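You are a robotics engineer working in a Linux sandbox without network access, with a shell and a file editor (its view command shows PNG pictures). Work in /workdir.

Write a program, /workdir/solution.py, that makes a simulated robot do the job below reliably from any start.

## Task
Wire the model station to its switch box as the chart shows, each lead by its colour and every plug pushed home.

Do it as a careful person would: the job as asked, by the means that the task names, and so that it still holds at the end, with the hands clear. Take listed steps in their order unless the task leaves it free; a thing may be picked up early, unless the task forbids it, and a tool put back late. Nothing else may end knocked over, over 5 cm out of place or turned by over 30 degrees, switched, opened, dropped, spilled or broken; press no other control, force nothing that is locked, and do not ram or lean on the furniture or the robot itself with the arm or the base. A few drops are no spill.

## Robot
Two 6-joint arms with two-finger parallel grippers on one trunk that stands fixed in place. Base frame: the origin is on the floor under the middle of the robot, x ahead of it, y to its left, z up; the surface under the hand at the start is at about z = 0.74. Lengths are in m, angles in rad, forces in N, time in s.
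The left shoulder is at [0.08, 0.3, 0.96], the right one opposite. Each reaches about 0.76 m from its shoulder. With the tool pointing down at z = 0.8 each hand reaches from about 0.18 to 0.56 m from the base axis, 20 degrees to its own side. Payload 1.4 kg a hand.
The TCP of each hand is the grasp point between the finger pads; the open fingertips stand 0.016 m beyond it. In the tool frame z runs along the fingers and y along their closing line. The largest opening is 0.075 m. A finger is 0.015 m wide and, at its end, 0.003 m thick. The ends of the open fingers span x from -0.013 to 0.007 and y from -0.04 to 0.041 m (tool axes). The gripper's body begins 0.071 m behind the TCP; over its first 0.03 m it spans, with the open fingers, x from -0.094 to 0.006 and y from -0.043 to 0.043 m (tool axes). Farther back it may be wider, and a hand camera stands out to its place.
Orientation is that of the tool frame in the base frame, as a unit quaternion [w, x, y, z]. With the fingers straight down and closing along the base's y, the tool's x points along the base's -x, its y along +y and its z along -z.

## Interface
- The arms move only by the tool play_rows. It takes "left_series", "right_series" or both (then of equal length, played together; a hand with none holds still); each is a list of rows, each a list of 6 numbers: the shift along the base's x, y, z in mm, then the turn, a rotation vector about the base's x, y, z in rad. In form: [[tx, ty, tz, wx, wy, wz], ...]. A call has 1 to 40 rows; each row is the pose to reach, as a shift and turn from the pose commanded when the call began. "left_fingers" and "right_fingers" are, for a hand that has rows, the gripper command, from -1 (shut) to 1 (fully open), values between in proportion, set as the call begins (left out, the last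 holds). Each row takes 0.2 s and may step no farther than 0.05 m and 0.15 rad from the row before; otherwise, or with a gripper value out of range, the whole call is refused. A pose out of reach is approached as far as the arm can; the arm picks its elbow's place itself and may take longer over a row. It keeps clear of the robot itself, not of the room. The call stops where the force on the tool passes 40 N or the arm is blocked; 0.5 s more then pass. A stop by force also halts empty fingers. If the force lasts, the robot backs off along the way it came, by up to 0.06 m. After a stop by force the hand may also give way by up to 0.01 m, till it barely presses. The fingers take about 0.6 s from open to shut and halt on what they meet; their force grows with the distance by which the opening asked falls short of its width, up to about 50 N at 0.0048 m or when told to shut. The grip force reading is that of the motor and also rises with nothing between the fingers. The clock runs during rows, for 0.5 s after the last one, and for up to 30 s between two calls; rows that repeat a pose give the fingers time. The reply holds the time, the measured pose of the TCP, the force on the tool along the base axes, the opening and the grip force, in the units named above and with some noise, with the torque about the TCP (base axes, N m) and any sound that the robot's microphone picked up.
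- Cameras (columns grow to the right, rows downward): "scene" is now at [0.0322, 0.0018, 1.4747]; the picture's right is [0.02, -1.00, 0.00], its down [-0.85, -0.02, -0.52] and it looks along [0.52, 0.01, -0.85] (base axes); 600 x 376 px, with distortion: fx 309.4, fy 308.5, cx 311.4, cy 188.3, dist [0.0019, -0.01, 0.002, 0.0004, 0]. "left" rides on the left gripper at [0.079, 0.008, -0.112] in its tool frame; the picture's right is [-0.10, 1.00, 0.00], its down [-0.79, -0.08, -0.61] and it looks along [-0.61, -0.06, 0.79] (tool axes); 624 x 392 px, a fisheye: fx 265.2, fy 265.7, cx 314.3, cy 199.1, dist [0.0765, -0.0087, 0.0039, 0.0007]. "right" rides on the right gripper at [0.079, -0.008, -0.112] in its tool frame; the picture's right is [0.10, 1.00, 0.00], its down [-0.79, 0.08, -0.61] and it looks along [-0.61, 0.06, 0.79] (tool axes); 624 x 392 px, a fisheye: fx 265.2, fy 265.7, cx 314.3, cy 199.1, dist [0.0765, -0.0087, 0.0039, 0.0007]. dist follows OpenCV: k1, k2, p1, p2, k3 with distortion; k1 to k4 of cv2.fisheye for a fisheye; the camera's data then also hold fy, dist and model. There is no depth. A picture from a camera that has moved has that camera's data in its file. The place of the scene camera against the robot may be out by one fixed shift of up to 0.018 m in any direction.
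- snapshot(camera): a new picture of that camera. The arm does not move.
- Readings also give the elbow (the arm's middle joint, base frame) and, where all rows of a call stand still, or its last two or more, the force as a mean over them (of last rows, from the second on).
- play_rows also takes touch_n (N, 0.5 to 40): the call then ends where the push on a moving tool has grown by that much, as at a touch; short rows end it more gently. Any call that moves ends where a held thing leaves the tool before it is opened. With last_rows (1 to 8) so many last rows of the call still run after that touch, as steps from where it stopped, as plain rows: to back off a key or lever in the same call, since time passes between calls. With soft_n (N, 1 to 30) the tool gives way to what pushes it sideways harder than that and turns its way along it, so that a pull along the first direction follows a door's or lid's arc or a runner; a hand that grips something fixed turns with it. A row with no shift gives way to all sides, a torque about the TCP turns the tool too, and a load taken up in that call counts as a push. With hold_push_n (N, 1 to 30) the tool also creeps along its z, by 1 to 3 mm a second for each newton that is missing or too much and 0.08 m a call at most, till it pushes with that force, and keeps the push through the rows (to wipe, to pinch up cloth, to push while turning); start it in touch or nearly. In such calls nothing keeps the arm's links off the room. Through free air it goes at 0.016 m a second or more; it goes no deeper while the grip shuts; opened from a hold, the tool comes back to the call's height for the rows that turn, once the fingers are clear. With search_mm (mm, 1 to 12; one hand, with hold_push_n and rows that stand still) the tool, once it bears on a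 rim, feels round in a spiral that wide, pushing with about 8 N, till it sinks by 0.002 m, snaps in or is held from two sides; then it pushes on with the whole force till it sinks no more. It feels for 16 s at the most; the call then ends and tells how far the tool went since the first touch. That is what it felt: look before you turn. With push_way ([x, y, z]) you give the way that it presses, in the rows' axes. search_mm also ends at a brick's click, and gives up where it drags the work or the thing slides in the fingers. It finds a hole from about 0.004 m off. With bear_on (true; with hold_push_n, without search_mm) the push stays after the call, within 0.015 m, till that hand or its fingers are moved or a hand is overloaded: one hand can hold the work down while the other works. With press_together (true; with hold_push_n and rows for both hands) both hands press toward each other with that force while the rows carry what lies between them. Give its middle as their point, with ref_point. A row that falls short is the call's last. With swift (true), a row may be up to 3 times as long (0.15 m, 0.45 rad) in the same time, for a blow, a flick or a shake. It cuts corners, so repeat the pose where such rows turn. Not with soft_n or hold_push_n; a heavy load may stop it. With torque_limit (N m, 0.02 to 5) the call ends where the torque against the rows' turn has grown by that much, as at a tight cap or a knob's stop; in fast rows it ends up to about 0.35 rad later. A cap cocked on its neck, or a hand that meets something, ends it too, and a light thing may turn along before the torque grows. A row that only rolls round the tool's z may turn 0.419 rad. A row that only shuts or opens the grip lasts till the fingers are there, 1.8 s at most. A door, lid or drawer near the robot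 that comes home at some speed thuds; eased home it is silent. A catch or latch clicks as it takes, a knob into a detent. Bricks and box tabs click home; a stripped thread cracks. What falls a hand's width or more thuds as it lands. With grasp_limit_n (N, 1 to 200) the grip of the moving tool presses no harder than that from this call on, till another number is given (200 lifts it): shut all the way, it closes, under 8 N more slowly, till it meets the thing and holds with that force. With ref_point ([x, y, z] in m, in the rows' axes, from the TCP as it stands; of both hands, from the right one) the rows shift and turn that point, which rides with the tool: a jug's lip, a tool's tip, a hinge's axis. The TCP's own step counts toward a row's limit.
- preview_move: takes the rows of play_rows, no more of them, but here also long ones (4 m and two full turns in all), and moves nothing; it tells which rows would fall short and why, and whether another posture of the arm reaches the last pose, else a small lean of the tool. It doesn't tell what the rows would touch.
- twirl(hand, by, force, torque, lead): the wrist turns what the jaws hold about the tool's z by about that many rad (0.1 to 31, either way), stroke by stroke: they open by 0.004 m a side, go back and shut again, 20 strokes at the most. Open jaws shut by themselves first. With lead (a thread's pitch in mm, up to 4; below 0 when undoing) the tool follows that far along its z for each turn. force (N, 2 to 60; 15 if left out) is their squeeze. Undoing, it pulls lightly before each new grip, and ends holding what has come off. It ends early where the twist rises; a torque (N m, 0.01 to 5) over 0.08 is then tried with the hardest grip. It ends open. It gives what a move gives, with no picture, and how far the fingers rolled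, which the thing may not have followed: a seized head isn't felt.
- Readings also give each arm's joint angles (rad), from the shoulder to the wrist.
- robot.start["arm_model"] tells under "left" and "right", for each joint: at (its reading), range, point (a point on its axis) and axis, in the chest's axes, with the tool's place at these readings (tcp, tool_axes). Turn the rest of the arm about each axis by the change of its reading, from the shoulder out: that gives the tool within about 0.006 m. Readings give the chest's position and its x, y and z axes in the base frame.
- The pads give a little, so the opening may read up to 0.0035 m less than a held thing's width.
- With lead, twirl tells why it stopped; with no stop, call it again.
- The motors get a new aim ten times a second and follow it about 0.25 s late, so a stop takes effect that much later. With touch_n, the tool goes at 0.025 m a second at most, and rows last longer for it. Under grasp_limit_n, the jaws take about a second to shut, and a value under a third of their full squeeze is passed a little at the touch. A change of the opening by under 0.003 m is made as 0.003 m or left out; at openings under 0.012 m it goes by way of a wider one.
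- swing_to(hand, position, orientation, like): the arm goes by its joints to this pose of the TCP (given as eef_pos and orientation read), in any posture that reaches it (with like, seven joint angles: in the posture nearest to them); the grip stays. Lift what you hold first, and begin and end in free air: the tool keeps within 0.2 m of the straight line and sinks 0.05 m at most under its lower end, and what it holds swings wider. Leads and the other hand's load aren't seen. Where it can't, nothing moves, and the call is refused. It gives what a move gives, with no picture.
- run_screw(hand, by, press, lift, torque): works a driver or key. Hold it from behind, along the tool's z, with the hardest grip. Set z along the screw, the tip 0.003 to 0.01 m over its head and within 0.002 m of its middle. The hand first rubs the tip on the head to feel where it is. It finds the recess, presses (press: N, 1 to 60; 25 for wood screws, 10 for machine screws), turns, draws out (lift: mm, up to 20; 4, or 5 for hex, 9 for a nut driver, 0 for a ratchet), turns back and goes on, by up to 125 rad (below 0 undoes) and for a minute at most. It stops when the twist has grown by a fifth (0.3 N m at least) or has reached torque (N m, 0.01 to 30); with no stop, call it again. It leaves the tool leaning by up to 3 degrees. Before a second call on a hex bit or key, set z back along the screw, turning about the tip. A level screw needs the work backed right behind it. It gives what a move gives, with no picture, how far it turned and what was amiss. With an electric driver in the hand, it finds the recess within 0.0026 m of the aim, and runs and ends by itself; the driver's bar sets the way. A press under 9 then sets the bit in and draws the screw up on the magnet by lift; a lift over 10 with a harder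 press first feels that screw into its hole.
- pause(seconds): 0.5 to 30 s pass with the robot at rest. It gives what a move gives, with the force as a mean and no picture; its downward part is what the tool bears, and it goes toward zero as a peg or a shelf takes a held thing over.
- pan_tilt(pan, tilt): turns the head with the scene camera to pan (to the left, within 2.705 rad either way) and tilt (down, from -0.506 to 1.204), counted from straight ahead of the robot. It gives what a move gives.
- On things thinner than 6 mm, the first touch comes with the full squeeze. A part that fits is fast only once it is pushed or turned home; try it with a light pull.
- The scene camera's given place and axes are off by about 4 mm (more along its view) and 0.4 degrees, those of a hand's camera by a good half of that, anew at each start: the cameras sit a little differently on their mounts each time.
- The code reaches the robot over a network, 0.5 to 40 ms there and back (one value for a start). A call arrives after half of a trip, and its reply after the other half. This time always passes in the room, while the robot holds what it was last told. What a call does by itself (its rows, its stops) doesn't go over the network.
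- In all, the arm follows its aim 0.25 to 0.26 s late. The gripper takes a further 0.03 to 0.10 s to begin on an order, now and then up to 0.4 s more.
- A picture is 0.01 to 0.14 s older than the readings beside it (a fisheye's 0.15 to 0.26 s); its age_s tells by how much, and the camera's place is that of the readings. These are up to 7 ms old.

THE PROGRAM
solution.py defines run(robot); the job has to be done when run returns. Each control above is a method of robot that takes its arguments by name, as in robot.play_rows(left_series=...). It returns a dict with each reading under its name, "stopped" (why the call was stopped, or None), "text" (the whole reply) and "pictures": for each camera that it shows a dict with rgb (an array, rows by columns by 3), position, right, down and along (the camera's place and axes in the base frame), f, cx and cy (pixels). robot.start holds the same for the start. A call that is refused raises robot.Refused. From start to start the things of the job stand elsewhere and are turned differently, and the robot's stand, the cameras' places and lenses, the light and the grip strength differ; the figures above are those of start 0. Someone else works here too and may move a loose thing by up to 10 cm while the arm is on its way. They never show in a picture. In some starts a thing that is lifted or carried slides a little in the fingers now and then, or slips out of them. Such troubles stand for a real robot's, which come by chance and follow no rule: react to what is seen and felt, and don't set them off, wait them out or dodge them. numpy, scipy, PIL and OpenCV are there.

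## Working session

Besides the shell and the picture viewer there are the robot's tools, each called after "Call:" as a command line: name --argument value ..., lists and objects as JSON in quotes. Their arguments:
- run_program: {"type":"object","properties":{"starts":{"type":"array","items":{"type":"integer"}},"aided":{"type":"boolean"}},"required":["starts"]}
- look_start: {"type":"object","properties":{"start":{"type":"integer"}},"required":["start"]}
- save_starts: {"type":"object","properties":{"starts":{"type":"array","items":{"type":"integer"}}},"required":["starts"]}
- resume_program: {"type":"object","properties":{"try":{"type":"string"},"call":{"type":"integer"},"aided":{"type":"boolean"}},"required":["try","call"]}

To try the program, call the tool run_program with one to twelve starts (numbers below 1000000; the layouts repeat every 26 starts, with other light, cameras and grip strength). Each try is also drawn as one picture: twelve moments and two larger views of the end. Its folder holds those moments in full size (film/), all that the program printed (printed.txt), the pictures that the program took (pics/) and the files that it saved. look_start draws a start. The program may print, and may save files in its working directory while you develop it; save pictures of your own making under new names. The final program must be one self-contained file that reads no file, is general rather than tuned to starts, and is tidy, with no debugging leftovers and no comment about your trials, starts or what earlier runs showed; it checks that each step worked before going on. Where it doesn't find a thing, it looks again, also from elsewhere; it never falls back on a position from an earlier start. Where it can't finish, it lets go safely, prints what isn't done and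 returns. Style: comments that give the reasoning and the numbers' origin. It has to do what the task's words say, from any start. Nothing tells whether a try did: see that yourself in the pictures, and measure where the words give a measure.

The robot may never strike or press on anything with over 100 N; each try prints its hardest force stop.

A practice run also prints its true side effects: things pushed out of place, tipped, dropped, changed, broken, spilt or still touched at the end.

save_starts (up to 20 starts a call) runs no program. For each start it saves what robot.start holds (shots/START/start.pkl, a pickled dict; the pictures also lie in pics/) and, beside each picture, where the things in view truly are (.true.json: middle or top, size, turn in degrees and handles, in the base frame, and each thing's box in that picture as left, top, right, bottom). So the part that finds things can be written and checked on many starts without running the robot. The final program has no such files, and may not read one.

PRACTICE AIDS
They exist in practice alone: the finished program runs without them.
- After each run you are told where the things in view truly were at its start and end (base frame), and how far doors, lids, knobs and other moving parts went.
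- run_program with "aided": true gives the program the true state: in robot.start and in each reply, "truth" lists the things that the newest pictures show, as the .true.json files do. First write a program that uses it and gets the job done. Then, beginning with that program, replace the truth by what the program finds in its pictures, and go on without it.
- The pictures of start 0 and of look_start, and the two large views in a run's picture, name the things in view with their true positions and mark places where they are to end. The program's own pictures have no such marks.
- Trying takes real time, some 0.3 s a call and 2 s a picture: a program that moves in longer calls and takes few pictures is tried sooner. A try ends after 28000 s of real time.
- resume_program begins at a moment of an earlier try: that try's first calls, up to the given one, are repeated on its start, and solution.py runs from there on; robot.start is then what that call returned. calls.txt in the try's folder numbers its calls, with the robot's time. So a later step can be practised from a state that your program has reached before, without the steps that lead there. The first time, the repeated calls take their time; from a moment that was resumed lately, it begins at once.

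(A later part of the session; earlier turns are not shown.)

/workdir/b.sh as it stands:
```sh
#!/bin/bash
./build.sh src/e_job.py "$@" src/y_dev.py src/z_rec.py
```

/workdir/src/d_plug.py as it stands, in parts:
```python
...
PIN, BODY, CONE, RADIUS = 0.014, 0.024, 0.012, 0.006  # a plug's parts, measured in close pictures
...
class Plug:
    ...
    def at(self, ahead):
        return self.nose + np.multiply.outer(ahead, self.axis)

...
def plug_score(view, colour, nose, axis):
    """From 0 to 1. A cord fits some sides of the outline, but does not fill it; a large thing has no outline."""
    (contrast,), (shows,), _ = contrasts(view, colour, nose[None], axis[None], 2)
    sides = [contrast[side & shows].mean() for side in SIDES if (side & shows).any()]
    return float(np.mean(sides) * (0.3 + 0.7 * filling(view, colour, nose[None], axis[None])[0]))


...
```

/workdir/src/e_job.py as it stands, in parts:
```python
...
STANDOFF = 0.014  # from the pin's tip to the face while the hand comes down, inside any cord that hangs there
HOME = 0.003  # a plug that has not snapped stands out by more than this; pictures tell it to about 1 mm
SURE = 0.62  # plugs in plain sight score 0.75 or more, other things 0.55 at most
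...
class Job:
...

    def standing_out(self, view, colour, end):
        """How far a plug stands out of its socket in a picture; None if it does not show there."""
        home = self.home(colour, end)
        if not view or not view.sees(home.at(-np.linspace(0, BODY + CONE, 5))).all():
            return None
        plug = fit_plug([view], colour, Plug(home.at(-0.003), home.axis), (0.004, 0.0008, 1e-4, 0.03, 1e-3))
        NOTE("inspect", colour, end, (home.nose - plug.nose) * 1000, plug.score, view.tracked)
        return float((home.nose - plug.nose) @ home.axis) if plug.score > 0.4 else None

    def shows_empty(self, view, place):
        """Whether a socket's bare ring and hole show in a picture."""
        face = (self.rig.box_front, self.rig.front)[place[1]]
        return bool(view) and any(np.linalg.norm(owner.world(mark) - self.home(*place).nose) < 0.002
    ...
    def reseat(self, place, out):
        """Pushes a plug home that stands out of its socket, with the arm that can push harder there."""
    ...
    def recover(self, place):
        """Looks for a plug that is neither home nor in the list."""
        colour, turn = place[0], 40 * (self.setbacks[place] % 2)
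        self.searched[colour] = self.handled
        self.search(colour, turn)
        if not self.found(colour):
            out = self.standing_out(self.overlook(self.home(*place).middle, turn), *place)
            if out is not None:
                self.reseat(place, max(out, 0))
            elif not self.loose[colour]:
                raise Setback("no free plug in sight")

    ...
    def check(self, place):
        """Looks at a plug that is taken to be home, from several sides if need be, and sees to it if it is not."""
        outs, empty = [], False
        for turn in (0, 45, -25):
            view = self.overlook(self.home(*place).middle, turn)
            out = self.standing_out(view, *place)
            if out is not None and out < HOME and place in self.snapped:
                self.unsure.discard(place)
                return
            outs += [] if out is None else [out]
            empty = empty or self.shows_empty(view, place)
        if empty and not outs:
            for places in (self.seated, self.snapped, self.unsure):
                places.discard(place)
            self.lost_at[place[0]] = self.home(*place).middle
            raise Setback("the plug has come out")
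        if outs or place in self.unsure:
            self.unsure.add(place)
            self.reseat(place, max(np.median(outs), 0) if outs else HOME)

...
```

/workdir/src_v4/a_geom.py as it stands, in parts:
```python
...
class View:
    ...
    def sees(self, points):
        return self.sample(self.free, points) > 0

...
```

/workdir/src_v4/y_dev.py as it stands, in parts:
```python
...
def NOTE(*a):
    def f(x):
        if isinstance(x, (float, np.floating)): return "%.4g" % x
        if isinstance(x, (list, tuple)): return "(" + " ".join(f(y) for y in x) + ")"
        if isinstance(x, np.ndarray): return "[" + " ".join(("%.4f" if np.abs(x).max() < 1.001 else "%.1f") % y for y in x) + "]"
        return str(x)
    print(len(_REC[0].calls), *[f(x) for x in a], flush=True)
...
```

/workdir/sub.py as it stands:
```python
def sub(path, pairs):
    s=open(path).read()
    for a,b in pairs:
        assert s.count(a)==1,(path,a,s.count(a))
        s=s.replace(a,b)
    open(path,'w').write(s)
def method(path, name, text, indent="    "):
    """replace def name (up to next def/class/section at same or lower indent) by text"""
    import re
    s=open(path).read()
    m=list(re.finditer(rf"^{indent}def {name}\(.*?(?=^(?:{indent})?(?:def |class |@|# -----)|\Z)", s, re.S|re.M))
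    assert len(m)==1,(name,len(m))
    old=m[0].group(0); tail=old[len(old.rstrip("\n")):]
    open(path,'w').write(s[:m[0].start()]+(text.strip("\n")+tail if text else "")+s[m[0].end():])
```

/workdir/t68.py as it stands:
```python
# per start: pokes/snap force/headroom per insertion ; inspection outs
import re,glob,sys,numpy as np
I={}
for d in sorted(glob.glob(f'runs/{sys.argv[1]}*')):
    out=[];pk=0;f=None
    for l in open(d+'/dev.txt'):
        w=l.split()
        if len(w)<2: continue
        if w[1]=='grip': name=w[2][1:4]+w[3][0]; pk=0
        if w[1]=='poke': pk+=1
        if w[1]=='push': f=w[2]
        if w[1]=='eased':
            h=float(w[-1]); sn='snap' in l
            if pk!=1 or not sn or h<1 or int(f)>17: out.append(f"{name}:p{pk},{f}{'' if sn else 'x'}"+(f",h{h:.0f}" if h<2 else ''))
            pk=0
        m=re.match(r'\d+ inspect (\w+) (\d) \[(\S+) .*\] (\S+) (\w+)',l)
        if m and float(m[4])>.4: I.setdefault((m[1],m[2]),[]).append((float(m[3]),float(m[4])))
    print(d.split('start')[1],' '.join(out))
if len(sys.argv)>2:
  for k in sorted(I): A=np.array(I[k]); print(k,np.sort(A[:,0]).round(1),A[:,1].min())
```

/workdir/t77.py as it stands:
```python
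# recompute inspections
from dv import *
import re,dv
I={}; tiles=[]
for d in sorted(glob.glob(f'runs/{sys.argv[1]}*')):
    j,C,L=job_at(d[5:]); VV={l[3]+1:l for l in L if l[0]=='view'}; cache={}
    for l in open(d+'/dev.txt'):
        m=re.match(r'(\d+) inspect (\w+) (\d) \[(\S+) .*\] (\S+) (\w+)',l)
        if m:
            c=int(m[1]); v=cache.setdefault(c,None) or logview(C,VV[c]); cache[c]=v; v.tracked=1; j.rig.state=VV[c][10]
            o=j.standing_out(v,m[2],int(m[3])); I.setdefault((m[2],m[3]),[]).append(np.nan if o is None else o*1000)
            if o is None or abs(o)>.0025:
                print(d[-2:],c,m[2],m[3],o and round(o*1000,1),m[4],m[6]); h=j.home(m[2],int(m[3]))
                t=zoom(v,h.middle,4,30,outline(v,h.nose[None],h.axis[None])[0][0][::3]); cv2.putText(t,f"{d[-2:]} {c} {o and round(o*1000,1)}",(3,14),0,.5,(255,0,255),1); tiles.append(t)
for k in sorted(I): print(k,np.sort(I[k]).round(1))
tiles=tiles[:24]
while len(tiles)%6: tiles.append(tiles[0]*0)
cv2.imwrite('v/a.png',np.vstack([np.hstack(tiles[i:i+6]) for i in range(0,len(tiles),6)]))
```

View /workdir/v/a.png

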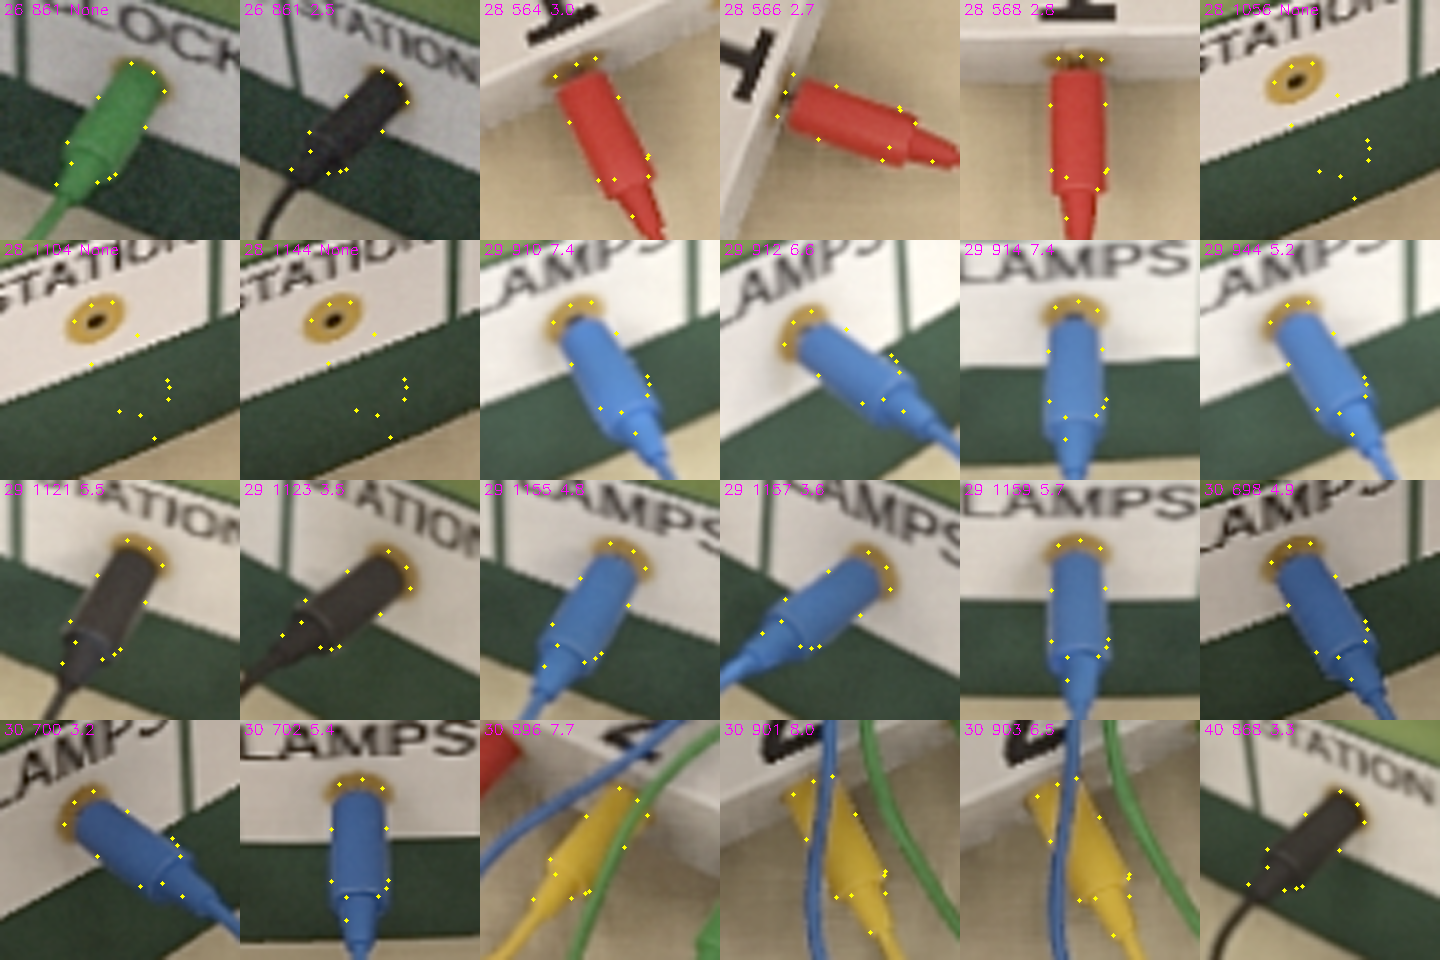

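```bash
cd /workdir && python - <<'E'
from sub import *
J='/workdir/src/e_job.py'
method(J,'standing_out','''
    def standing_out(self, view, colour, end):
        """How far a plug stands out of its socket in a picture; None if it does not show there."""
        home = self.home(colour, end)
        if not view or not view.sees(home.at(-np.linspace(0, BODY + CONE, 5))).all():
            return None
        outs = np.arange(0, PIN, 0.0005)
        scores = np.array([plug_score(view, colour, home.at(-out), home.axis) for out in outs])
        best = np.argmax(scores - 20 * outs)  # where cords hide the ends, a slight edge does not speak against home
        NOTE("inspect", colour, end, np.array([outs[best] * 1000, 2]), scores[best], view.tracked)
        return outs[best] if scores[best] > 0.3 else None
''')
sub(J,[("HOME = 0.003  # a plug that has not snapped stands out by more than this; pictures tell it to about 1 mm","HOME = 0.0022  # a plug that has not snapped stands out by 3 mm or more; pictures tell it to about 1 mm"),
("max(np.median(outs), 0) if outs else HOME","np.median(outs) if outs else 0.003"),("self.reseat(place, max(out, 0))","self.reseat(place, out)")])
E
sed -i 's/abs(o)>.0025/abs(o)>.0017/' t77.py; python t77.py 019 | grep -v "47 1... black"
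```

```text
28 564 red 0 2.5 3.3 True
28 566 red 0 2.0 2.7 True
28 568 red 0 3.0 3.6 True
28 1056 black 1 None 12.6 True
28 1104 black 1 None 13.2 True
28 1144 black 1 None 13.7 True
29 910 blue 1 5.5 7.7 True
29 912 blue 1 4.5 7.4 True
29 914 blue 1 6.0 7.7 True
29 944 blue 1 5.0 5.5 True
29 1121 black 1 3.5 3.3 True
29 1123 black 1 3.5 3.9 True
29 1125 black 1 2.5 2.3 True
29 1151 black 1 2.0 1.9 True
29 1155 blue 1 5.0 5.6 True
29 1157 blue 1 5.5 5.6 True
29 1159 blue 1 5.5 5.5 True
30 698 blue 1 5.0 5.3 True
30 700 blue 1 4.5 5.7 True
30 702 blue 1 5.5 5.5 True
30 899 blue 1 2.5 2.7 True
44 850 black 1 2.0 1.2 True
47 707 red 0 3.0 3.6 True
47 709 red 0 2.0 3.0 True
47 711 red 0 3.0 3.7 True
47 741 red 0 2.5 3.1 True
47 1525 red 0 2.5 3.1 True
47 1527 red 0 2.0 2.8 True
47 1529 red 0 3.0 3.4 True
('black', '0') [0.  0.  0.  0.  0.  0.  0.  0.  0.  0.  0.  0.  0.5 0.5]
('black', '1') [0.5 1.  1.  1.5 1.5 1.5 2.  2.  2.5 3.5 3.5 nan nan nan nan nan nan nan nan nan nan nan nan nan]
('blue', '0') [0. 0. 0. 0. 0. 0. 0. 0. 0. 0. 0. 0. 0. 0.]
('blue', '1') [1.  1.  1.  1.5 1.5 1.5 1.5 1.5 1.5 2.5 4.5 4.5 5.  5.  5.  5.5 5.5 5.5 5.5 6. ]
('green', '0') [0. 0. 0. 0. 0. 0. 0. 0. 0. 0. 0. 0. 0. 0.]
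('green', '1') [0. 0. 0. 0. 0. 0. 0. 0. 0. 0. 0. 0. 0. 0.]
('orange', '0') [0. 0. 0. 0. 0. 0. 0. 0. 0. 0. 0. 0. 0. 0.]
('orange', '1') [0. 0. 0. 0. 0. 0. 0. 0. 0. 0. 0. 0. 0. 0.]
('purple', '0') [0. 0. 0. 0. 0. 0. 0. 0. 0. 0. 0. 0. 0. 0.]
('purple', '1') [0. 0. 0. 0. 0. 0. 0. 0. 0. 0. 0. 0. 0. 0.]
('red', '0') [0.  0.  0.  0.  0.  0.  0.  0.  0.  0.  0.  0.  0.  2.  2.  2.  2.5 2.5 2.5 3.  3.  3.  3. ]
('red', '1') [0. 0. 0. 0. 0. 0. 0. 0. 0. 0. 1. 1. 1. 1.]
('yellow', '0') [0.  0.  0.  0.  0.  0.  0.  0.  0.  0.  0.  0.  0.  0.  0.5 0.5 0.5 0.5 1. ]
('yellow', '1') [0. 0. 0. 0. 0. 0. 0. 0. 0. 0. 0. 0. 0. 0.]
```

```bash
cd /workdir && sed -i 's/^HOME = 0.0022/HOME = 0.0027/' src/e_job.py && ./b.sh && python lint.py | grep -v unused; rm -rf src_v5; cp -r src src_v5
```

```text
never used: []
```

Call:
run_program --starts '[54,60,68,71,73,27,31,32,33,35,37,38]' --aided true

```text
start 54: the program ran to its end; ended at 1490 s after 1122 calls; force stops 1, the hardest at 40 N; side effects: none; picture: runs/020_start54/film.png
truly, at the start (base frame, m): red lead middle [0.337, 0.412, 0.743]; red plug middle [0.302, 0.327, 0.746], turned 164.0 degrees; red plug middle [0.342, 0.32, 0.746], turned -4.0 degrees; yellow lead middle [0.438, 0.495, 0.743]; yellow plug middle [0.39, 0.417, 0.746], turned -14.0 degrees; yellow plug middle [0.427, 0.404, 0.746], turned 149.0 degrees; green lead middle [0.458, 0.414, 0.743]; green plug middle [0.421, 0.328, 0.746], turned 171.0 degrees; green plug middle [0.46, 0.325, 0.746], turned 171.0 degrees; blue lead middle [0.615, 0.492, 0.743]; blue plug middle [0.605, 0.4, 0.746], turned 10.0 degrees; blue plug middle [0.644, 0.404, 0.746], turned 34.0 degrees; orange lead middle [0.408, -0.193, 0.743]; orange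 plug middle [0.366, -0.111, 0.746], turned 22.0 degrees; orange plug middle [0.405, -0.101, 0.746], turned 24.0 degrees; black lead middle [0.473, -0.207, 0.743]
truly, at the end (base frame, m): red lead middle [0.402, 0.26, 0.766]; red plug middle [0.409, 0.226, 0.758], turned 91.0 degrees; red plug middle [0.514, 0.224, 0.798], turned 91.0 degrees; yellow lead middle [0.39, 0.262, 0.767]; yellow plug middle [0.409, 0.184, 0.758], turned 92.0 degrees; yellow plug middle [0.514, 0.286, 0.798], turned -91.0 degrees; green lead middle [0.403, 0.073, 0.777]; green plug middle [0.409, 0.142, 0.758], turned -91.0 degrees; green plug middle [0.514, 0.038, 0.798], turned 92.0 degrees; blue lead middle [0.394, 0.163, 0.773]; blue plug middle [0.514, 0.162, 0.798], turned 90.0 degrees; blue plug middle [0.409, 0.1, 0.758], turned 89.0 degrees; orange lead middle [0.402, -0.03, 0.767]; orange plug middle [0.514, -0.086, 0.798], turned -90.0 degrees; orange plug middle [0.409, 0.058, 0.758], turned -85.0 degrees; black lead middle [0.429, 0.025, 0.778]
ut of this grip's reach
!1000 None: out of reach
!1000 None: out of reach
!seated 14 unsure set() missing set() 21 1122

start 60: the program ran to its end; ended at 1374 s after 1026 calls; force stops 1, the hardest at 40 N; side effects: none; picture: runs/020_start60/film.png
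truly, at the start (base frame, m): red lead middle [0.2, 0.232, 0.743]; red plug middle [0.195, 0.14, 0.746], turned -177.0 degrees; red plug middle [0.235, 0.146, 0.746], turned 15.0 degrees; yellow lead middle [0.243, 0.305, 0.743]; yellow plug middle [0.242, 0.213, 0.746], turned 16.0 degrees; yellow plug middle [0.281, 0.221, 0.746], turned 174.0 degrees; green lead middle [0.366, 0.272, 0.743]; green plug middle [0.321, 0.191, 0.746], turned 157.0 degrees; green plug middle [0.36, 0.18, 0.746], turned 157.0 degrees; blue lead middle [0.515, 0.352, 0.743]; blue plug middle [0.496, 0.262, 0.746], turned 5.0 degrees; blue plug middle [0.536, 0.262, 0.746], turned 29.0 degrees; orange lead middle [0.195, -0.408, 0.743]; orange plug middle [0.177, -0.318, 0.746], turned 6.0 degrees; orange plug middle [0.217, -0.319, 0.746], turned 6.0 degrees; black lead middle [0.312, -0.469, 0.743]
truly, at the end (base frame, m): red lead middle [0.297, 0.044, 0.766]; red plug middle [0.414, 0.074, 0.798], turned 91.0 degrees; red plug middle [0.309, 0.076, 0.758], turned 94.0 degrees; yellow lead middle [0.29, 0.109, 0.777]; yellow plug middle [0.414, 0.136, 0.798], turned 88.0 degrees; yellow plug middle [0.309, 0.034, 0.758], turned -100.0 degrees; green lead middle [0.298, -0.078, 0.777]; green plug middle [0.309, -0.008, 0.758], turned -92.0 degrees; green plug middle [0.414, -0.112, 0.798], turned 102.0 degrees; blue lead middle [0.291, 0.011, 0.766]; blue plug middle [0.309, -0.05, 0.758], turned -88.0 degrees; blue plug middle [0.414, 0.012, 0.798], turned 97.0 degrees; orange lead middle [0.293, -0.18, 0.779]; orange plug middle [0.414, -0.236, 0.798], turned 90.0 degrees; orange plug middle [0.309, -0.092, 0.758], turned -89.0 degrees; black lead middle [0.306, -0.073,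 0.763]
0: the plug is not where it was
!623 red1: the pin does not find the hole
!seated 14 unsure set() missing set() 16 1026

start 68: the program ran to its end; ended at 877 s after 683 calls; force stops 0; side effects: none; picture: runs/020_start68/film.png
truly, at the start (base frame, m): red lead middle [0.195, 0.453, 0.743]; red plug middle [0.192, 0.361, 0.746], turned -175.0 degrees; red plug middle [0.232, 0.368, 0.746], turned 17.0 degrees; yellow lead middle [0.28, 0.39, 0.743]; yellow plug middle [0.297, 0.3, 0.746], turned 27.0 degrees; yellow plug middle [0.333, 0.315, 0.746], turned -176.0 degrees; green lead middle [0.4, 0.435, 0.743]; green plug middle [0.375, 0.347, 0.746], turned 170.0 degrees; green plug middle [0.415, 0.344, 0.746], turned 170.0 degrees; blue lead middle [0.528, 0.468, 0.743]; orange lead middle [0.226, -0.243, 0.743]; orange plug middle [0.203, -0.154, 0.746], turned 10.0 degrees; orange plug middle [0.243, -0.153, 0.746], turned 10.0 degrees; black lead middle [0.313, -0.382, 0.743]; black plug middle [0.309, -0.289, 0.746], turned 165.0 degrees; black plug middle [0.348, -0.296, 0.746], turned 160.0 degrees
truly, at the end (base frame, m): red lead middle [0.2, 0.231, 0.754]; red plug middle [0.232, 0.34, 0.746], turned -42.0 degrees; red plug middle [0.309, 0.176, 0.758], turned 92.0 degrees; yellow lead middle [0.28, 0.39, 0.743]; yellow plug middle [0.297, 0.3, 0.746], turned 29.0 degrees; yellow plug middle [0.333, 0.315, 0.746], turned 161.0 degrees; green lead middle [0.4, 0.435, 0.743]; green plug middle [0.375, 0.347, 0.746], turned 170.0 degrees; green plug middle [0.415, 0.344, 0.746], turned 170.0 degrees; blue lead middle [0.528, 0.468, 0.743]; blue plug middle [0.545, 0.378, 0.746], turned 27.0 degrees;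 blue plug middle [0.581, 0.393, 0.746], turned 51.0 degrees; orange lead middle [0.294, -0.078, 0.781]; orange plug middle [0.414, -0.136, 0.798], turned 90.0 degrees; orange plug middle [0.309, 0.008, 0.758], turned -77.0 degrees; black lead middle [0.314, -0.024, 0.789]
re set() missing {('yellow', 0), ('green', 1), ('blue', 0), ('green', 0), ('red', 1), ('blue', 1), ('yellow', 1)} 8 683

start 71: the program ran to its end; ended at 2420 s after 1621 calls; force stops 0; side effects: none; picture: runs/020_start71/film.png
truly, at the start (base frame, m): red lead middle [0.243, 0.25, 0.743]; red plug middle [0.195, 0.171, 0.746], turned 155.0 degrees; red plug middle [0.233, 0.158, 0.746], turned -13.0 degrees; yellow lead middle [0.36, 0.377, 0.743]; yellow plug middle [0.306, 0.302, 0.746], turned -10.0 degrees; yellow plug middle [0.343, 0.286, 0.746], turned 166.0 degrees; green lead middle [0.335, 0.287, 0.743]; green plug middle [0.286, 0.21, 0.746], turned 148.0 degrees; green plug middle [0.323, 0.196, 0.746], turned 103.0 degrees; blue lead middle [0.448, 0.36, 0.743]; blue plug middle [0.441, 0.268, 0.746], turned 12.0 degrees; blue plug middle [0.48, 0.273, 0.746], turned 36.0 degrees; orange lead middle [0.26, -0.505, 0.743]; orange plug middle [0.236, -0.416, 0.746], turned 10.0 degrees; orange plug middle [0.276, -0.414, 0.746], turned 10.0 degrees; black lead middle [0.362, -0.427, 0.743]
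truly, at the end (base frame, m): red lead middle [0.312, 0.049, 0.783]; red plug middle [0.414, 0.074, 0.798], turned 90.0 degrees; red plug middle [0.309, 0.076, 0.758], turned -115.0 degrees; yellow lead middle [0.332, 0.042, 0.792]; yellow plug middle [0.309, 0.034, 0.758], turned 70.0 degrees; yellow plug middle [0.414, 0.136, 0.798], turned -90.0 degrees; green lead middle [0.303, -0.018, 0.779]; green plug middle [0.309, -0.008, 0.758], turned 90.0 degrees; green plug middle [0.381, -0.057, 0.763], turned 139.0 degrees; blue lead middle [0.287, 0.0, 0.764]; blue plug middle [0.309, -0.05, 0.758], turned -94.0 degrees; blue plug middle [0.414, 0.012, 0.798], turned 95.0 degrees; orange lead middle [0.295, -0.183, 0.77]; orange plug middle [0.414, -0.236, 0.798], turned 91.0 degrees; orange plug middle [0.309, -0.092, 0.758], turned -84.0 degrees; black lead middle [0.308, -0.073, 0.764]
een1: the plug cannot be reached
!1617 green1: the plug cannot be reached
!1620 green1: the plug cannot be reached
!CAP

start 73: the program ran to its end; ended at 1571 s after 1149 calls; force stops 0; side effects: none; picture: runs/020_start73/film.png
truly, at the start (base frame, m): red lead middle [0.43, 0.482, 0.743]; red plug middle [0.369, 0.412, 0.746], turned 148.0 degrees; red plug middle [0.404, 0.393, 0.746], turned 152.0 degrees; yellow lead middle [0.489, 0.489, 0.743]; yellow plug middle [0.461, 0.402, 0.746], turned -15.0 degrees; yellow plug middle [0.5, 0.396, 0.746], turned 17.0 degrees; green lead middle [0.456, 0.396, 0.743]; green plug middle [0.42, 0.311, 0.746], turned 11.0 degrees; green plug middle [0.459, 0.304, 0.746], turned 158.0 degrees; blue lead middle [0.624, 0.515, 0.743]; orange lead middle [0.419, -0.193, 0.743]; orange plug middle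 [0.399, -0.104, 0.746], turned 10.0 degrees; orange plug middle [0.439, -0.103, 0.746], turned 5.0 degrees; black lead middle [0.49, -0.259, 0.743]; black plug middle [0.449, -0.177, 0.746], turned -168.0 degrees; black plug middle [0.487, -0.167, 0.746], turned -172.0 degrees
truly, at the end (base frame, m): red lead middle [0.451, 0.26, 0.763]; red plug middle [0.459, 0.226, 0.758], turned -91.0 degrees; red plug middle [0.564, 0.224, 0.798], turned 168.0 degrees; yellow lead middle [0.44, 0.258, 0.766]; yellow plug middle [0.564, 0.286, 0.798], turned 87.0 degrees; yellow plug middle [0.459, 0.184, 0.758], turned -99.0 degrees; green lead middle [0.465, 0.081, 0.774]; green plug middle [0.564, 0.038, 0.798], turned -90.0 degrees; green plug middle [0.459, 0.142, 0.758], turned -90.0 degrees; blue lead middle [0.442, 0.162, 0.763]; blue plug middle [0.458, 0.1, 0.758], turned -89.0 degrees; blue plug middle [0.564, 0.162, 0.798], turned 91.0 degrees; orange lead middle [0.445, -0.035, 0.766]; orange plug middle [0.459, 0.058, 0.758], turned -89.0 degrees; orange plug middle [0.564, -0.086, 0.798], turned 120.0 degrees; black lead middle [0.46, 0.077, 0.762]
80 blue0: out of reach
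!887 blue0: the plug lies out of this grip's reach
!seated 14 unsure set() missing set() 21 1149

start 27: the program ran to its end; ended at 1645 s after 1292 calls; force stops 1, the hardest at 40 N; side effects: none; picture: runs/020_start27/film.png
truly, at the start (base frame, m): red lead middle [0.259, 0.331, 0.742]; red plug middle [0.289, 0.244, 0.746], turned -149.0 degrees; red plug middle [0.323, 0.265, 0.746], turned -149.0 degrees; yellow lead middle [0.411, 0.31, 0.743]; yellow plug middle [0.411, 0.218, 0.746], turned 17.0 degrees; yellow plug middle [0.45, 0.226, 0.746], turned 174.0 degrees; green lead middle [0.474, 0.425, 0.743]; green plug middle [0.48, 0.333, 0.746], turned -170.0 degrees; green plug middle [0.519, 0.344, 0.746], turned -170.0 degrees; blue lead middle [0.637, 0.368, 0.743]; blue plug middle [0.572, 0.302, 0.746], turned -28.0 degrees; blue plug middle [0.606, 0.281, 0.746], turned -4.0 degrees; orange lead middle [0.329, -0.447, 0.743]; orange plug middle [0.346, -0.357, 0.746], turned -15.0 degrees; orange plug middle [0.383, -0.373, 0.746], turned -14.0 degrees; black lead middle [0.352, -0.337, 0.743]
truly, at the end (base frame, m): red lead middle [0.402, 0.161, 0.769]; red plug middle [0.409, 0.126, 0.758], turned 90.0 degrees; red plug middle [0.514, 0.124, 0.798], turned 97.0 degrees; yellow lead middle [0.411, 0.148, 0.777]; yellow plug middle [0.409, 0.084, 0.758], turned -91.0 degrees; yellow plug middle [0.514, 0.186, 0.798], turned 97.0 degrees; green lead middle [0.425, 0.023, 0.777]; green plug middle [0.409, 0.042, 0.758], turned 107.0 degrees; green plug middle [0.514, -0.062, 0.798], turned 93.0 degrees; blue lead middle [0.39, 0.059, 0.766]; blue plug middle [0.409, 0.0, 0.758], turned -91.0 degrees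; blue plug middle [0.514, 0.062, 0.798], turned -90.0 degrees; orange lead middle [0.394, -0.125, 0.776]; orange plug middle [0.514, -0.186, 0.798], turned 90.0 degrees; orange plug middle [0.409, -0.042, 0.758], turned -89.0 degrees; black lead middle [0.408, -0.073, 0.769]
 pin does not find the hole
!1224 blue1: a finger has landed on something
!seated 14 unsure set() missing set() 19 1292

start 31: the program ran to its end; ended at 2403 s after 1481 calls; force stops 0; side effects: none; picture: runs/020_start31/film.png
truly, at the start (base frame, m): red lead middle [0.271, 0.421, 0.743]; red plug middle [0.268, 0.329, 0.746], turned -175.0 degrees; red plug middle [0.308, 0.336, 0.746], turned 15.0 degrees; yellow lead middle [0.324, 0.351, 0.744]; yellow plug middle [0.303, 0.263, 0.746], turned -1.0 degrees; yellow plug middle [0.343, 0.261, 0.746], turned 154.0 degrees; green lead middle [0.411, 0.451, 0.743]; green plug middle [0.434, 0.362, 0.746], turned -160.0 degrees; green plug middle [0.469, 0.38, 0.746], turned -160.0 degrees; blue lead middle [0.563, 0.463, 0.743]; blue plug middle [0.548, 0.372, 0.746], turned 7.0 degrees; blue plug middle [0.588, 0.375, 0.746], turned 32.0 degrees; orange lead middle [0.261, -0.231, 0.743]; orange plug middle [0.266, -0.139, 0.746], turned -8.0 degrees; orange plug middle [0.304, -0.15, 0.746], turned -8.0 degrees; black lead middle [0.422, -0.35, 0.743]
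truly, at the end (base frame, m): red lead middle [0.352, 0.211, 0.767]; red plug middle [0.359, 0.176, 0.758], turned -98.0 degrees; red plug middle [0.464, 0.174, 0.798], turned 101.0 degrees; yellow lead middle [0.343, 0.214, 0.776]; yellow plug middle [0.464, 0.236, 0.798], turned 91.0 degrees; yellow plug middle [0.359, 0.134, 0.758], turned 91.0 degrees; green lead middle [0.374, 0.071, 0.777]; green plug middle [0.359, 0.092, 0.758], turned 92.0 degrees; green plug middle [0.464, -0.012, 0.798], turned 96.0 degrees; blue lead middle [0.292, 0.01, 0.751]; blue plug middle [0.359, 0.05, 0.758], turned 83.0 degrees; blue plug middle [0.389, 0.006, 0.785], turned 3.0 degrees; orange lead middle [0.345, -0.086, 0.767]; orange plug middle [0.359, 0.008, 0.758], turned -89.0 degrees; orange plug middle [0.464, -0.136, 0.798], turned 126.0 degrees; black lead middle [0.356, 0.009, 0.772]
 in sight
!1388 blue1: no free plug in sight
!1420 blue1: no free plug in sight
!1452 blue1: no free plug in sight
!CAP

start 32: the program ran to its end; ended at 1771 s after 1140 calls; force stops 0; side effects: none; picture: runs/020_start32/film.png
truly, at the start (base frame, m): red lead middle [0.227, 0.361, 0.743]; red plug middle [0.24, 0.269, 0.746], turned -166.0 degrees; red plug middle [0.278, 0.284, 0.746], turned 26.0 degrees; yellow lead middle [0.284, 0.27, 0.745]; yellow plug middle [0.241, 0.19, 0.746], turned -15.0 degrees; yellow plug middle [0.279, 0.178, 0.746], turned -6.0 degrees; green lead middle [0.382, 0.319, 0.743]; green plug middle [0.34, 0.238, 0.746], turned 158.0 degrees; green plug middle [0.378, 0.228, 0.746], turned 159.0 degrees; blue lead middle [0.5, 0.334, 0.743]; blue plug middle [0.486, 0.243, 0.746], turned 8.0 degrees; blue plug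 middle [0.526, 0.246, 0.746], turned 32.0 degrees; orange lead middle [0.295, -0.299, 0.743]; orange plug middle [0.228, -0.272, 0.746], turned 30.0 degrees; orange plug middle [0.255, -0.193, 0.746], turned -159.0 degrees; black lead middle [0.351, -0.427, 0.743]
truly, at the end (base frame, m): red lead middle [0.367, 0.039, 0.771]; red plug middle [0.359, 0.076, 0.758], turned -176.0 degrees; red plug middle [0.464, 0.074, 0.798], turned 90.0 degrees; yellow lead middle [0.345, 0.115, 0.774]; yellow plug middle [0.464, 0.136, 0.798], turned -88.0 degrees; yellow plug middle [0.359, 0.034, 0.758], turned -118.0 degrees; green lead middle [0.35, -0.077, 0.777]; green plug middle [0.357, -0.008, 0.758], turned 90.0 degrees; green plug middle [0.464, -0.112, 0.798], turned -93.0 degrees; blue lead middle [0.341, 0.011, 0.765]; blue plug middle [0.359, -0.05, 0.758], turned 88.0 degrees; blue plug middle [0.464, 0.012, 0.798], turned -93.0 degrees; orange lead middle [0.345, -0.182, 0.781]; orange plug middle [0.464, -0.236, 0.798], turned 92.0 degrees; orange plug middle [0.359, -0.092, 0.758], turned -4.0 degrees; black lead middle [0.363, -0.123, 0.771]
!731 green1: a finger has landed on something
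!seated 14 unsure {('green', 0)} missing set() 15 1140

start 33: the program ran to its end; ended at 1129 s after 850 calls; force stops 0; side effects: none; picture: runs/020_start33/film.png
truly, at the start (base frame, m): red lead middle [0.366, 0.429, 0.743]; red plug middle [0.313, 0.353, 0.746], turned 151.0 degrees; red plug middle [0.351, 0.338, 0.746], turned -16.0 degrees; yellow lead middle [0.299, 0.31, 0.745]; yellow plug middle [0.335, 0.228, 0.746], turned 31.0 degrees; yellow plug middle [0.369, 0.248, 0.746], turned -158.0 degrees; green lead middle [0.443, 0.41, 0.743]; green plug middle [0.478, 0.325, 0.746], turned -152.0 degrees; green plug middle [0.511, 0.348, 0.746], turned -151.0 degrees; blue lead middle [0.644, 0.388, 0.743]; orange lead middle [0.282, -0.281, 0.743]; orange plug middle [0.275, -0.189, 0.746], turned 0.0 degrees; orange plug middle [0.314, -0.195, 0.746], turned 0.0 degrees; black lead middle [0.435, -0.34, 0.743]; black plug middle [0.414, -0.25, 0.746], turned 176.0 degrees; black plug middle [0.454, -0.249, 0.746], turned 170.0 degrees
truly, at the end (base frame, m): red lead middle [0.403, 0.161, 0.766]; red plug middle [0.409, 0.126, 0.758], turned 94.0 degrees; red plug middle [0.514, 0.124, 0.798], turned 89.0 degrees; yellow lead middle [0.389, 0.159, 0.766]; yellow plug middle [0.409, 0.084, 0.758], turned 91.0 degrees; yellow plug middle [0.514, 0.186, 0.798], turned 92.0 degrees; green lead middle [0.425, 0.022, 0.777]; green plug middle [0.409, 0.042, 0.758], turned 92.0 degrees; green plug middle [0.514, -0.062, 0.798], turned -118.0 degrees; blue lead middle [0.39, 0.058, 0.765]; blue plug middle [0.409, 0.0, 0.758], turned 90.0 degrees; blue plug middle [0.514, 0.062, 0.798], turned 98.0 degrees; orange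 lead middle [0.394, -0.135, 0.769]; orange plug middle [0.409, -0.042, 0.758], turned -88.0 degrees; orange plug middle [0.514, -0.186, 0.798], turned -88.0 degrees; black lead middle [0.419, -0.077, 0.774]
!seated 14 unsure set() missing set() 14 850

start 35: the program ran to its end; ended at 1352 s after 970 calls; force stops 1, the hardest at 40 N; side effects: none; picture: runs/020_start35/film.png
truly, at the start (base frame, m): red lead middle [0.341, 0.455, 0.743]; red plug middle [0.286, 0.381, 0.746], turned 150.0 degrees; red plug middle [0.322, 0.364, 0.746], turned -18.0 degrees; yellow lead middle [0.278, 0.347, 0.743]; yellow plug middle [0.23, 0.268, 0.746], turned -15.0 degrees; yellow plug middle [0.268, 0.255, 0.746], turned 143.0 degrees; green lead middle [0.447, 0.328, 0.743]; green plug middle [0.408, 0.245, 0.746], turned 161.0 degrees; green plug middle [0.447, 0.236, 0.746], turned 161.0 degrees; blue lead middle [0.644, 0.406, 0.743]; blue plug middle [0.588, 0.332, 0.746], turned -20.0 degrees; blue plug middle [0.625, 0.315, 0.746], turned 4.0 degrees; orange lead middle [0.273, -0.296, 0.743]; orange plug middle [0.265, -0.205, 0.746], turned 0.0 degrees; orange plug middle [0.305, -0.21, 0.746], turned 0.0 degrees; black lead middle [0.363, -0.423, 0.743]
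truly, at the end (base frame, m): red lead middle [0.358, 0.164, 0.765]; red plug middle [0.464, 0.124, 0.798], turned 90.0 degrees; red plug middle [0.359, 0.126, 0.758], turned 94.0 degrees; yellow lead middle [0.342, 0.158, 0.777]; yellow plug middle [0.464, 0.186, 0.798], turned 89.0 degrees; yellow plug middle [0.359, 0.084, 0.758], turned 92.0 degrees; green lead middle [0.375, 0.022, 0.777]; green plug middle [0.359, 0.042, 0.758], turned 91.0 degrees; green plug middle [0.464, -0.062, 0.798], turned 89.0 degrees; blue lead middle [0.341, 0.059, 0.763]; blue plug middle [0.359, 0.0, 0.758], turned 91.0 degrees; blue plug middle [0.464, 0.062, 0.798], turned -90.0 degrees; orange lead middle [0.345, -0.131, 0.781]; orange plug middle [0.464, -0.186, 0.798], turned 89.0 degrees; orange plug middle [0.359, -0.042, 0.758], turned 34.0 degrees; black lead middle [0.36, -0.072, 0.769]
!490 red0: the arm was stopped
!seated 14 unsure set() missing set() 16 970

start 37: the program ran to its end; ended at 1150 s after 872 calls; force stops 0; side effects: none; picture: runs/020_start37/film.png
truly, at the start (base frame, m): red lead middle [0.381, 0.308, 0.743]; red plug middle [0.385, 0.216, 0.746], turned -171.0 degrees; red plug middle [0.424, 0.226, 0.746], turned 21.0 degrees; yellow lead middle [0.416, 0.441, 0.743]; yellow plug middle [0.405, 0.349, 0.746], turned 10.0 degrees; yellow plug middle [0.444, 0.353, 0.746], turned 167.0 degrees; green lead middle [0.504, 0.351, 0.743]; green plug middle [0.477, 0.262, 0.746], turned 169.0 degrees; green plug middle [0.517, 0.26, 0.746], turned 170.0 degrees; blue lead middle [0.626, 0.408, 0.743]; blue plug middle [0.562, 0.341, 0.746], turned -27.0 degrees; blue plug middle [0.597, 0.321, 0.746], turned -3.0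 degrees; orange lead middle [0.291, -0.408, 0.743]; orange plug middle [0.315, -0.32, 0.746], turned -19.0 degrees; orange plug middle [0.351, -0.338, 0.746], turned -18.0 degrees; black lead middle [0.358, -0.316, 0.743]
truly, at the end (base frame, m): red lead middle [0.4, 0.156, 0.777]; red plug middle [0.409, 0.126, 0.758], turned 93.0 degrees; red plug middle [0.514, 0.124, 0.798], turned 107.0 degrees; yellow lead middle [0.389, 0.157, 0.772]; yellow plug middle [0.409, 0.084, 0.758], turned 104.0 degrees; yellow plug middle [0.514, 0.186, 0.798], turned 95.0 degrees; green lead middle [0.426, 0.023, 0.777]; green plug middle [0.409, 0.042, 0.758], turned -96.0 degrees; green plug middle [0.514, -0.062, 0.798], turned 107.0 degrees; blue lead middle [0.393, 0.064, 0.765]; blue plug middle [0.409, 0.0, 0.758], turned 93.0 degrees; blue plug middle [0.514, 0.062, 0.798], turned 64.0 degrees; orange lead middle [0.405, -0.104, 0.774]; orange plug middle [0.409, -0.042, 0.758], turned -89.0 degrees; orange plug middle [0.514, -0.186, 0.798], turned -90.0 degrees; black lead middle [0.432, -0.088, 0.785]
!327 orange0: the plug lies out of this grip's reach
!seated 14 unsure set() missing set() 16 872

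start 38: the program ran to its end; ended at 1273 s after 955 calls; force stops 1, the hardest at 40 N; side effects: none; picture: runs/020_start38/film.png
truly, at the start (base frame, m): red lead middle [0.267, 0.262, 0.744]; red plug middle [0.225, 0.177, 0.746], turned 171.0 degrees; red plug middle [0.265, 0.172, 0.746], turned 0.0 degrees; yellow lead middle [0.289, 0.359, 0.743]; yellow plug middle [0.244, 0.279, 0.746], turned -11.0 degrees; yellow plug middle [0.282, 0.267, 0.746], turned 142.0 degrees; green lead middle [0.411, 0.338, 0.743]; green plug middle [0.354, 0.266, 0.746], turned 147.0 degrees; green plug middle [0.39, 0.249, 0.746], turned 148.0 degrees; blue lead middle [0.513, 0.394, 0.743]; blue plug middle [0.538, 0.306, 0.746], turned 32.0 degrees; blue plug middle [0.573, 0.325, 0.746], turned 57.0 degrees; orange lead middle [0.402, -0.313, 0.743]; orange plug middle [0.382, -0.223, 0.746], turned 9.0 degrees; orange plug middle [0.422, -0.223, 0.746], turned 10.0 degrees; black lead middle [0.333, -0.292, 0.743]
truly, at the end (base frame, m): red lead middle [0.344, 0.098, 0.764]; red plug middle [0.464, 0.124, 0.798], turned 92.0 degrees; red plug middle [0.359, 0.126, 0.758], turned 91.0 degrees; yellow lead middle [0.341, 0.158, 0.777]; yellow plug middle [0.464, 0.186, 0.798], turned 90.0 degrees; yellow plug middle [0.359, 0.084, 0.758], turned 91.0 degrees; green lead middle [0.35, -0.028, 0.777]; green plug middle [0.359, 0.042, 0.758], turned 91.0 degrees; green plug middle [0.464, -0.062, 0.798], turned -97.0 degrees; blue lead middle [0.342, 0.061, 0.765]; blue plug middle [0.359, 0.0, 0.758], turned 88.0 degrees; blue plug middle [0.464, 0.062, 0.798], turned 83.0 degrees; orange lead middle [0.344, -0.134, 0.768]; orange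 plug middle [0.359, -0.042, 0.758], turned 89.0 degrees; orange plug middle [0.464, -0.186, 0.798], turned 88.0 degrees; black lead middle [0.357, -0.07, 0.771]
!909 blue1: the arm was stopped
!seated 14 unsure set() missing set() 17 955
```

```bash
cd /workdir; for s in 54 60 68 71 73 27 31 32 33 35 37 38; do echo "== $s"; grep "^!" runs/020_start$s/dev.txt | cut -c2-70 | awk '{n=$1; $1=""; if ($0==p) c++; else {if (c) printf " x%d", c+1; printf "; %s%s", n, $0; c=0}; p=$0} END {print ""}' | cut -c1-900; done; python t68.py 020
```

```text
== 54
; 987 blue0: out of reach; 987 None: out of reach x2; 993 blue0: the plug lies out of this grip's reach x2; 1000 None: out of reach x2; seated 14 unsure set() missing set() 21 1122
== 60
; 294 orange0: the plug is not where it was; 623 red1: the pin does not find the hole; seated 14 unsure set() missing set() 16 1026
== 68
; 501 red1: the plug lies out of this grip's reach; 503 red1: the arm was stopped x6; 509 yellow0: the arm was stopped x7; 516 green0: the arm was stopped x7; 523 blue0: the arm was stopped x7; 530 red1: the arm was stopped x4; 534 yellow0: the arm was stopped x4; 538 green0: the arm was stopped x4; 542 blue0: the arm was stopped x4; 546 None: the arm was stopped; 547 red1: the arm was stopped x7; 554 yellow0: the arm was stopped x7; 561 green0: the arm was stopped x7; 568 blue0: the arm was stopped x7; 575 red1: the arm was stopped x4; 579 yellow0: the arm was stopped x4; 583 green0: the arm was stopped x4; 587 blue0: the arm was stopped x4; 591 None: the arm was stopped; 592 red1: the arm was stopped x7; 599 yellow0: the arm was stopped x7; 606 green0: the arm was stopped x7; 613 blue0: the arm was stopped x7; 620 red1: the arm was stopped x4; 624 yellow0: the arm was stopped x4; 628 g
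== 71
; 825 green0: the pin does not find the hole x2; 1060 green1: the plug is not where it was x5; 1112 green1: the cord is caught x5; 1427 green1: the plug is not where it was x2; 1452 green1: the cord is caught; 1469 green1: the fingers do not hold the plug by its cord (0.0 m); 1483 green1: a finger has landed on something; 1504 green1: the fingers do not hold the plug by its cord (0.0 m); 1541 green1: the plug does not meet the face where it should; 1546 green1: the cord is caught; 1558 green1: the plug cannot be reached x4; 1602 green1: the plug is not where it was; 1609 green1: the plug cannot be reached x4; CAP
== 73
; 511 red0: the plug is not where it was; 827 blue0: out of reach x4; 855 blue0: a finger has landed on something; 860 blue0: out of reach x5; 887 blue0: the plug lies out of this grip's reach; seated 14 unsure set() missing set() 21 1149
== 27
; 585 red0: the pin does not find the hole; 838 yellow0: the pin does not find the hole; 1224 blue1: a finger has landed on something; seated 14 unsure set() missing set() 19 1292
== 31
; 862 blue1: no free plug in sight x19; CAP
== 32
; 731 green1: a finger has landed on something; seated 14 unsure {('green', 0)} missing set() 15 1140
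== 33
; seated 14 unsure set() missing set() 14 850
== 35
; 490 red0: the arm was stopped; seated 14 unsure set() missing set() 16 970
== 37
; 327 orange0: the plug lies out of this grip's reach; seated 14 unsure set() missing set() 16 872
== 38
; 909 blue1: the arm was stopped; seated 14 unsure set() missing set() 17 955
27 pur1:p3,14 gre0:p4,11 blu0:p6,14
31 
32 pur1:p1,18 gre0:p1,22x gre0:p0,23x gre0:p0,23x gre0:p0,23x blu0:p2,11 blu1:p0,23x blu1:p0,23x blu1:p0,23x blu1:p0,23x blu1:p0,23x blu1:p0,23x blu1:p0,23x blu1:p0,23x
33 ora0:p5,14
35 ora1:p3,17,h-0 ora1:p0,19x blu0:p2,11,h1 blu0:p0,25x
37 
38 gre0:p2,14
54 yel0:p8,14 yel1:p0,17x gre0:p2,14
60 pur0:p1,14,h1 pur0:p0,17x
68 ora0:p2,14 red0:p3,14,h1 red0:p0,17x
71 pur0:p1,18,h-1 pur0:p0,17x yel0:p1,11,h0 yel0:p0,20x
73 blu0:p1,20 blu1:p10,18
```

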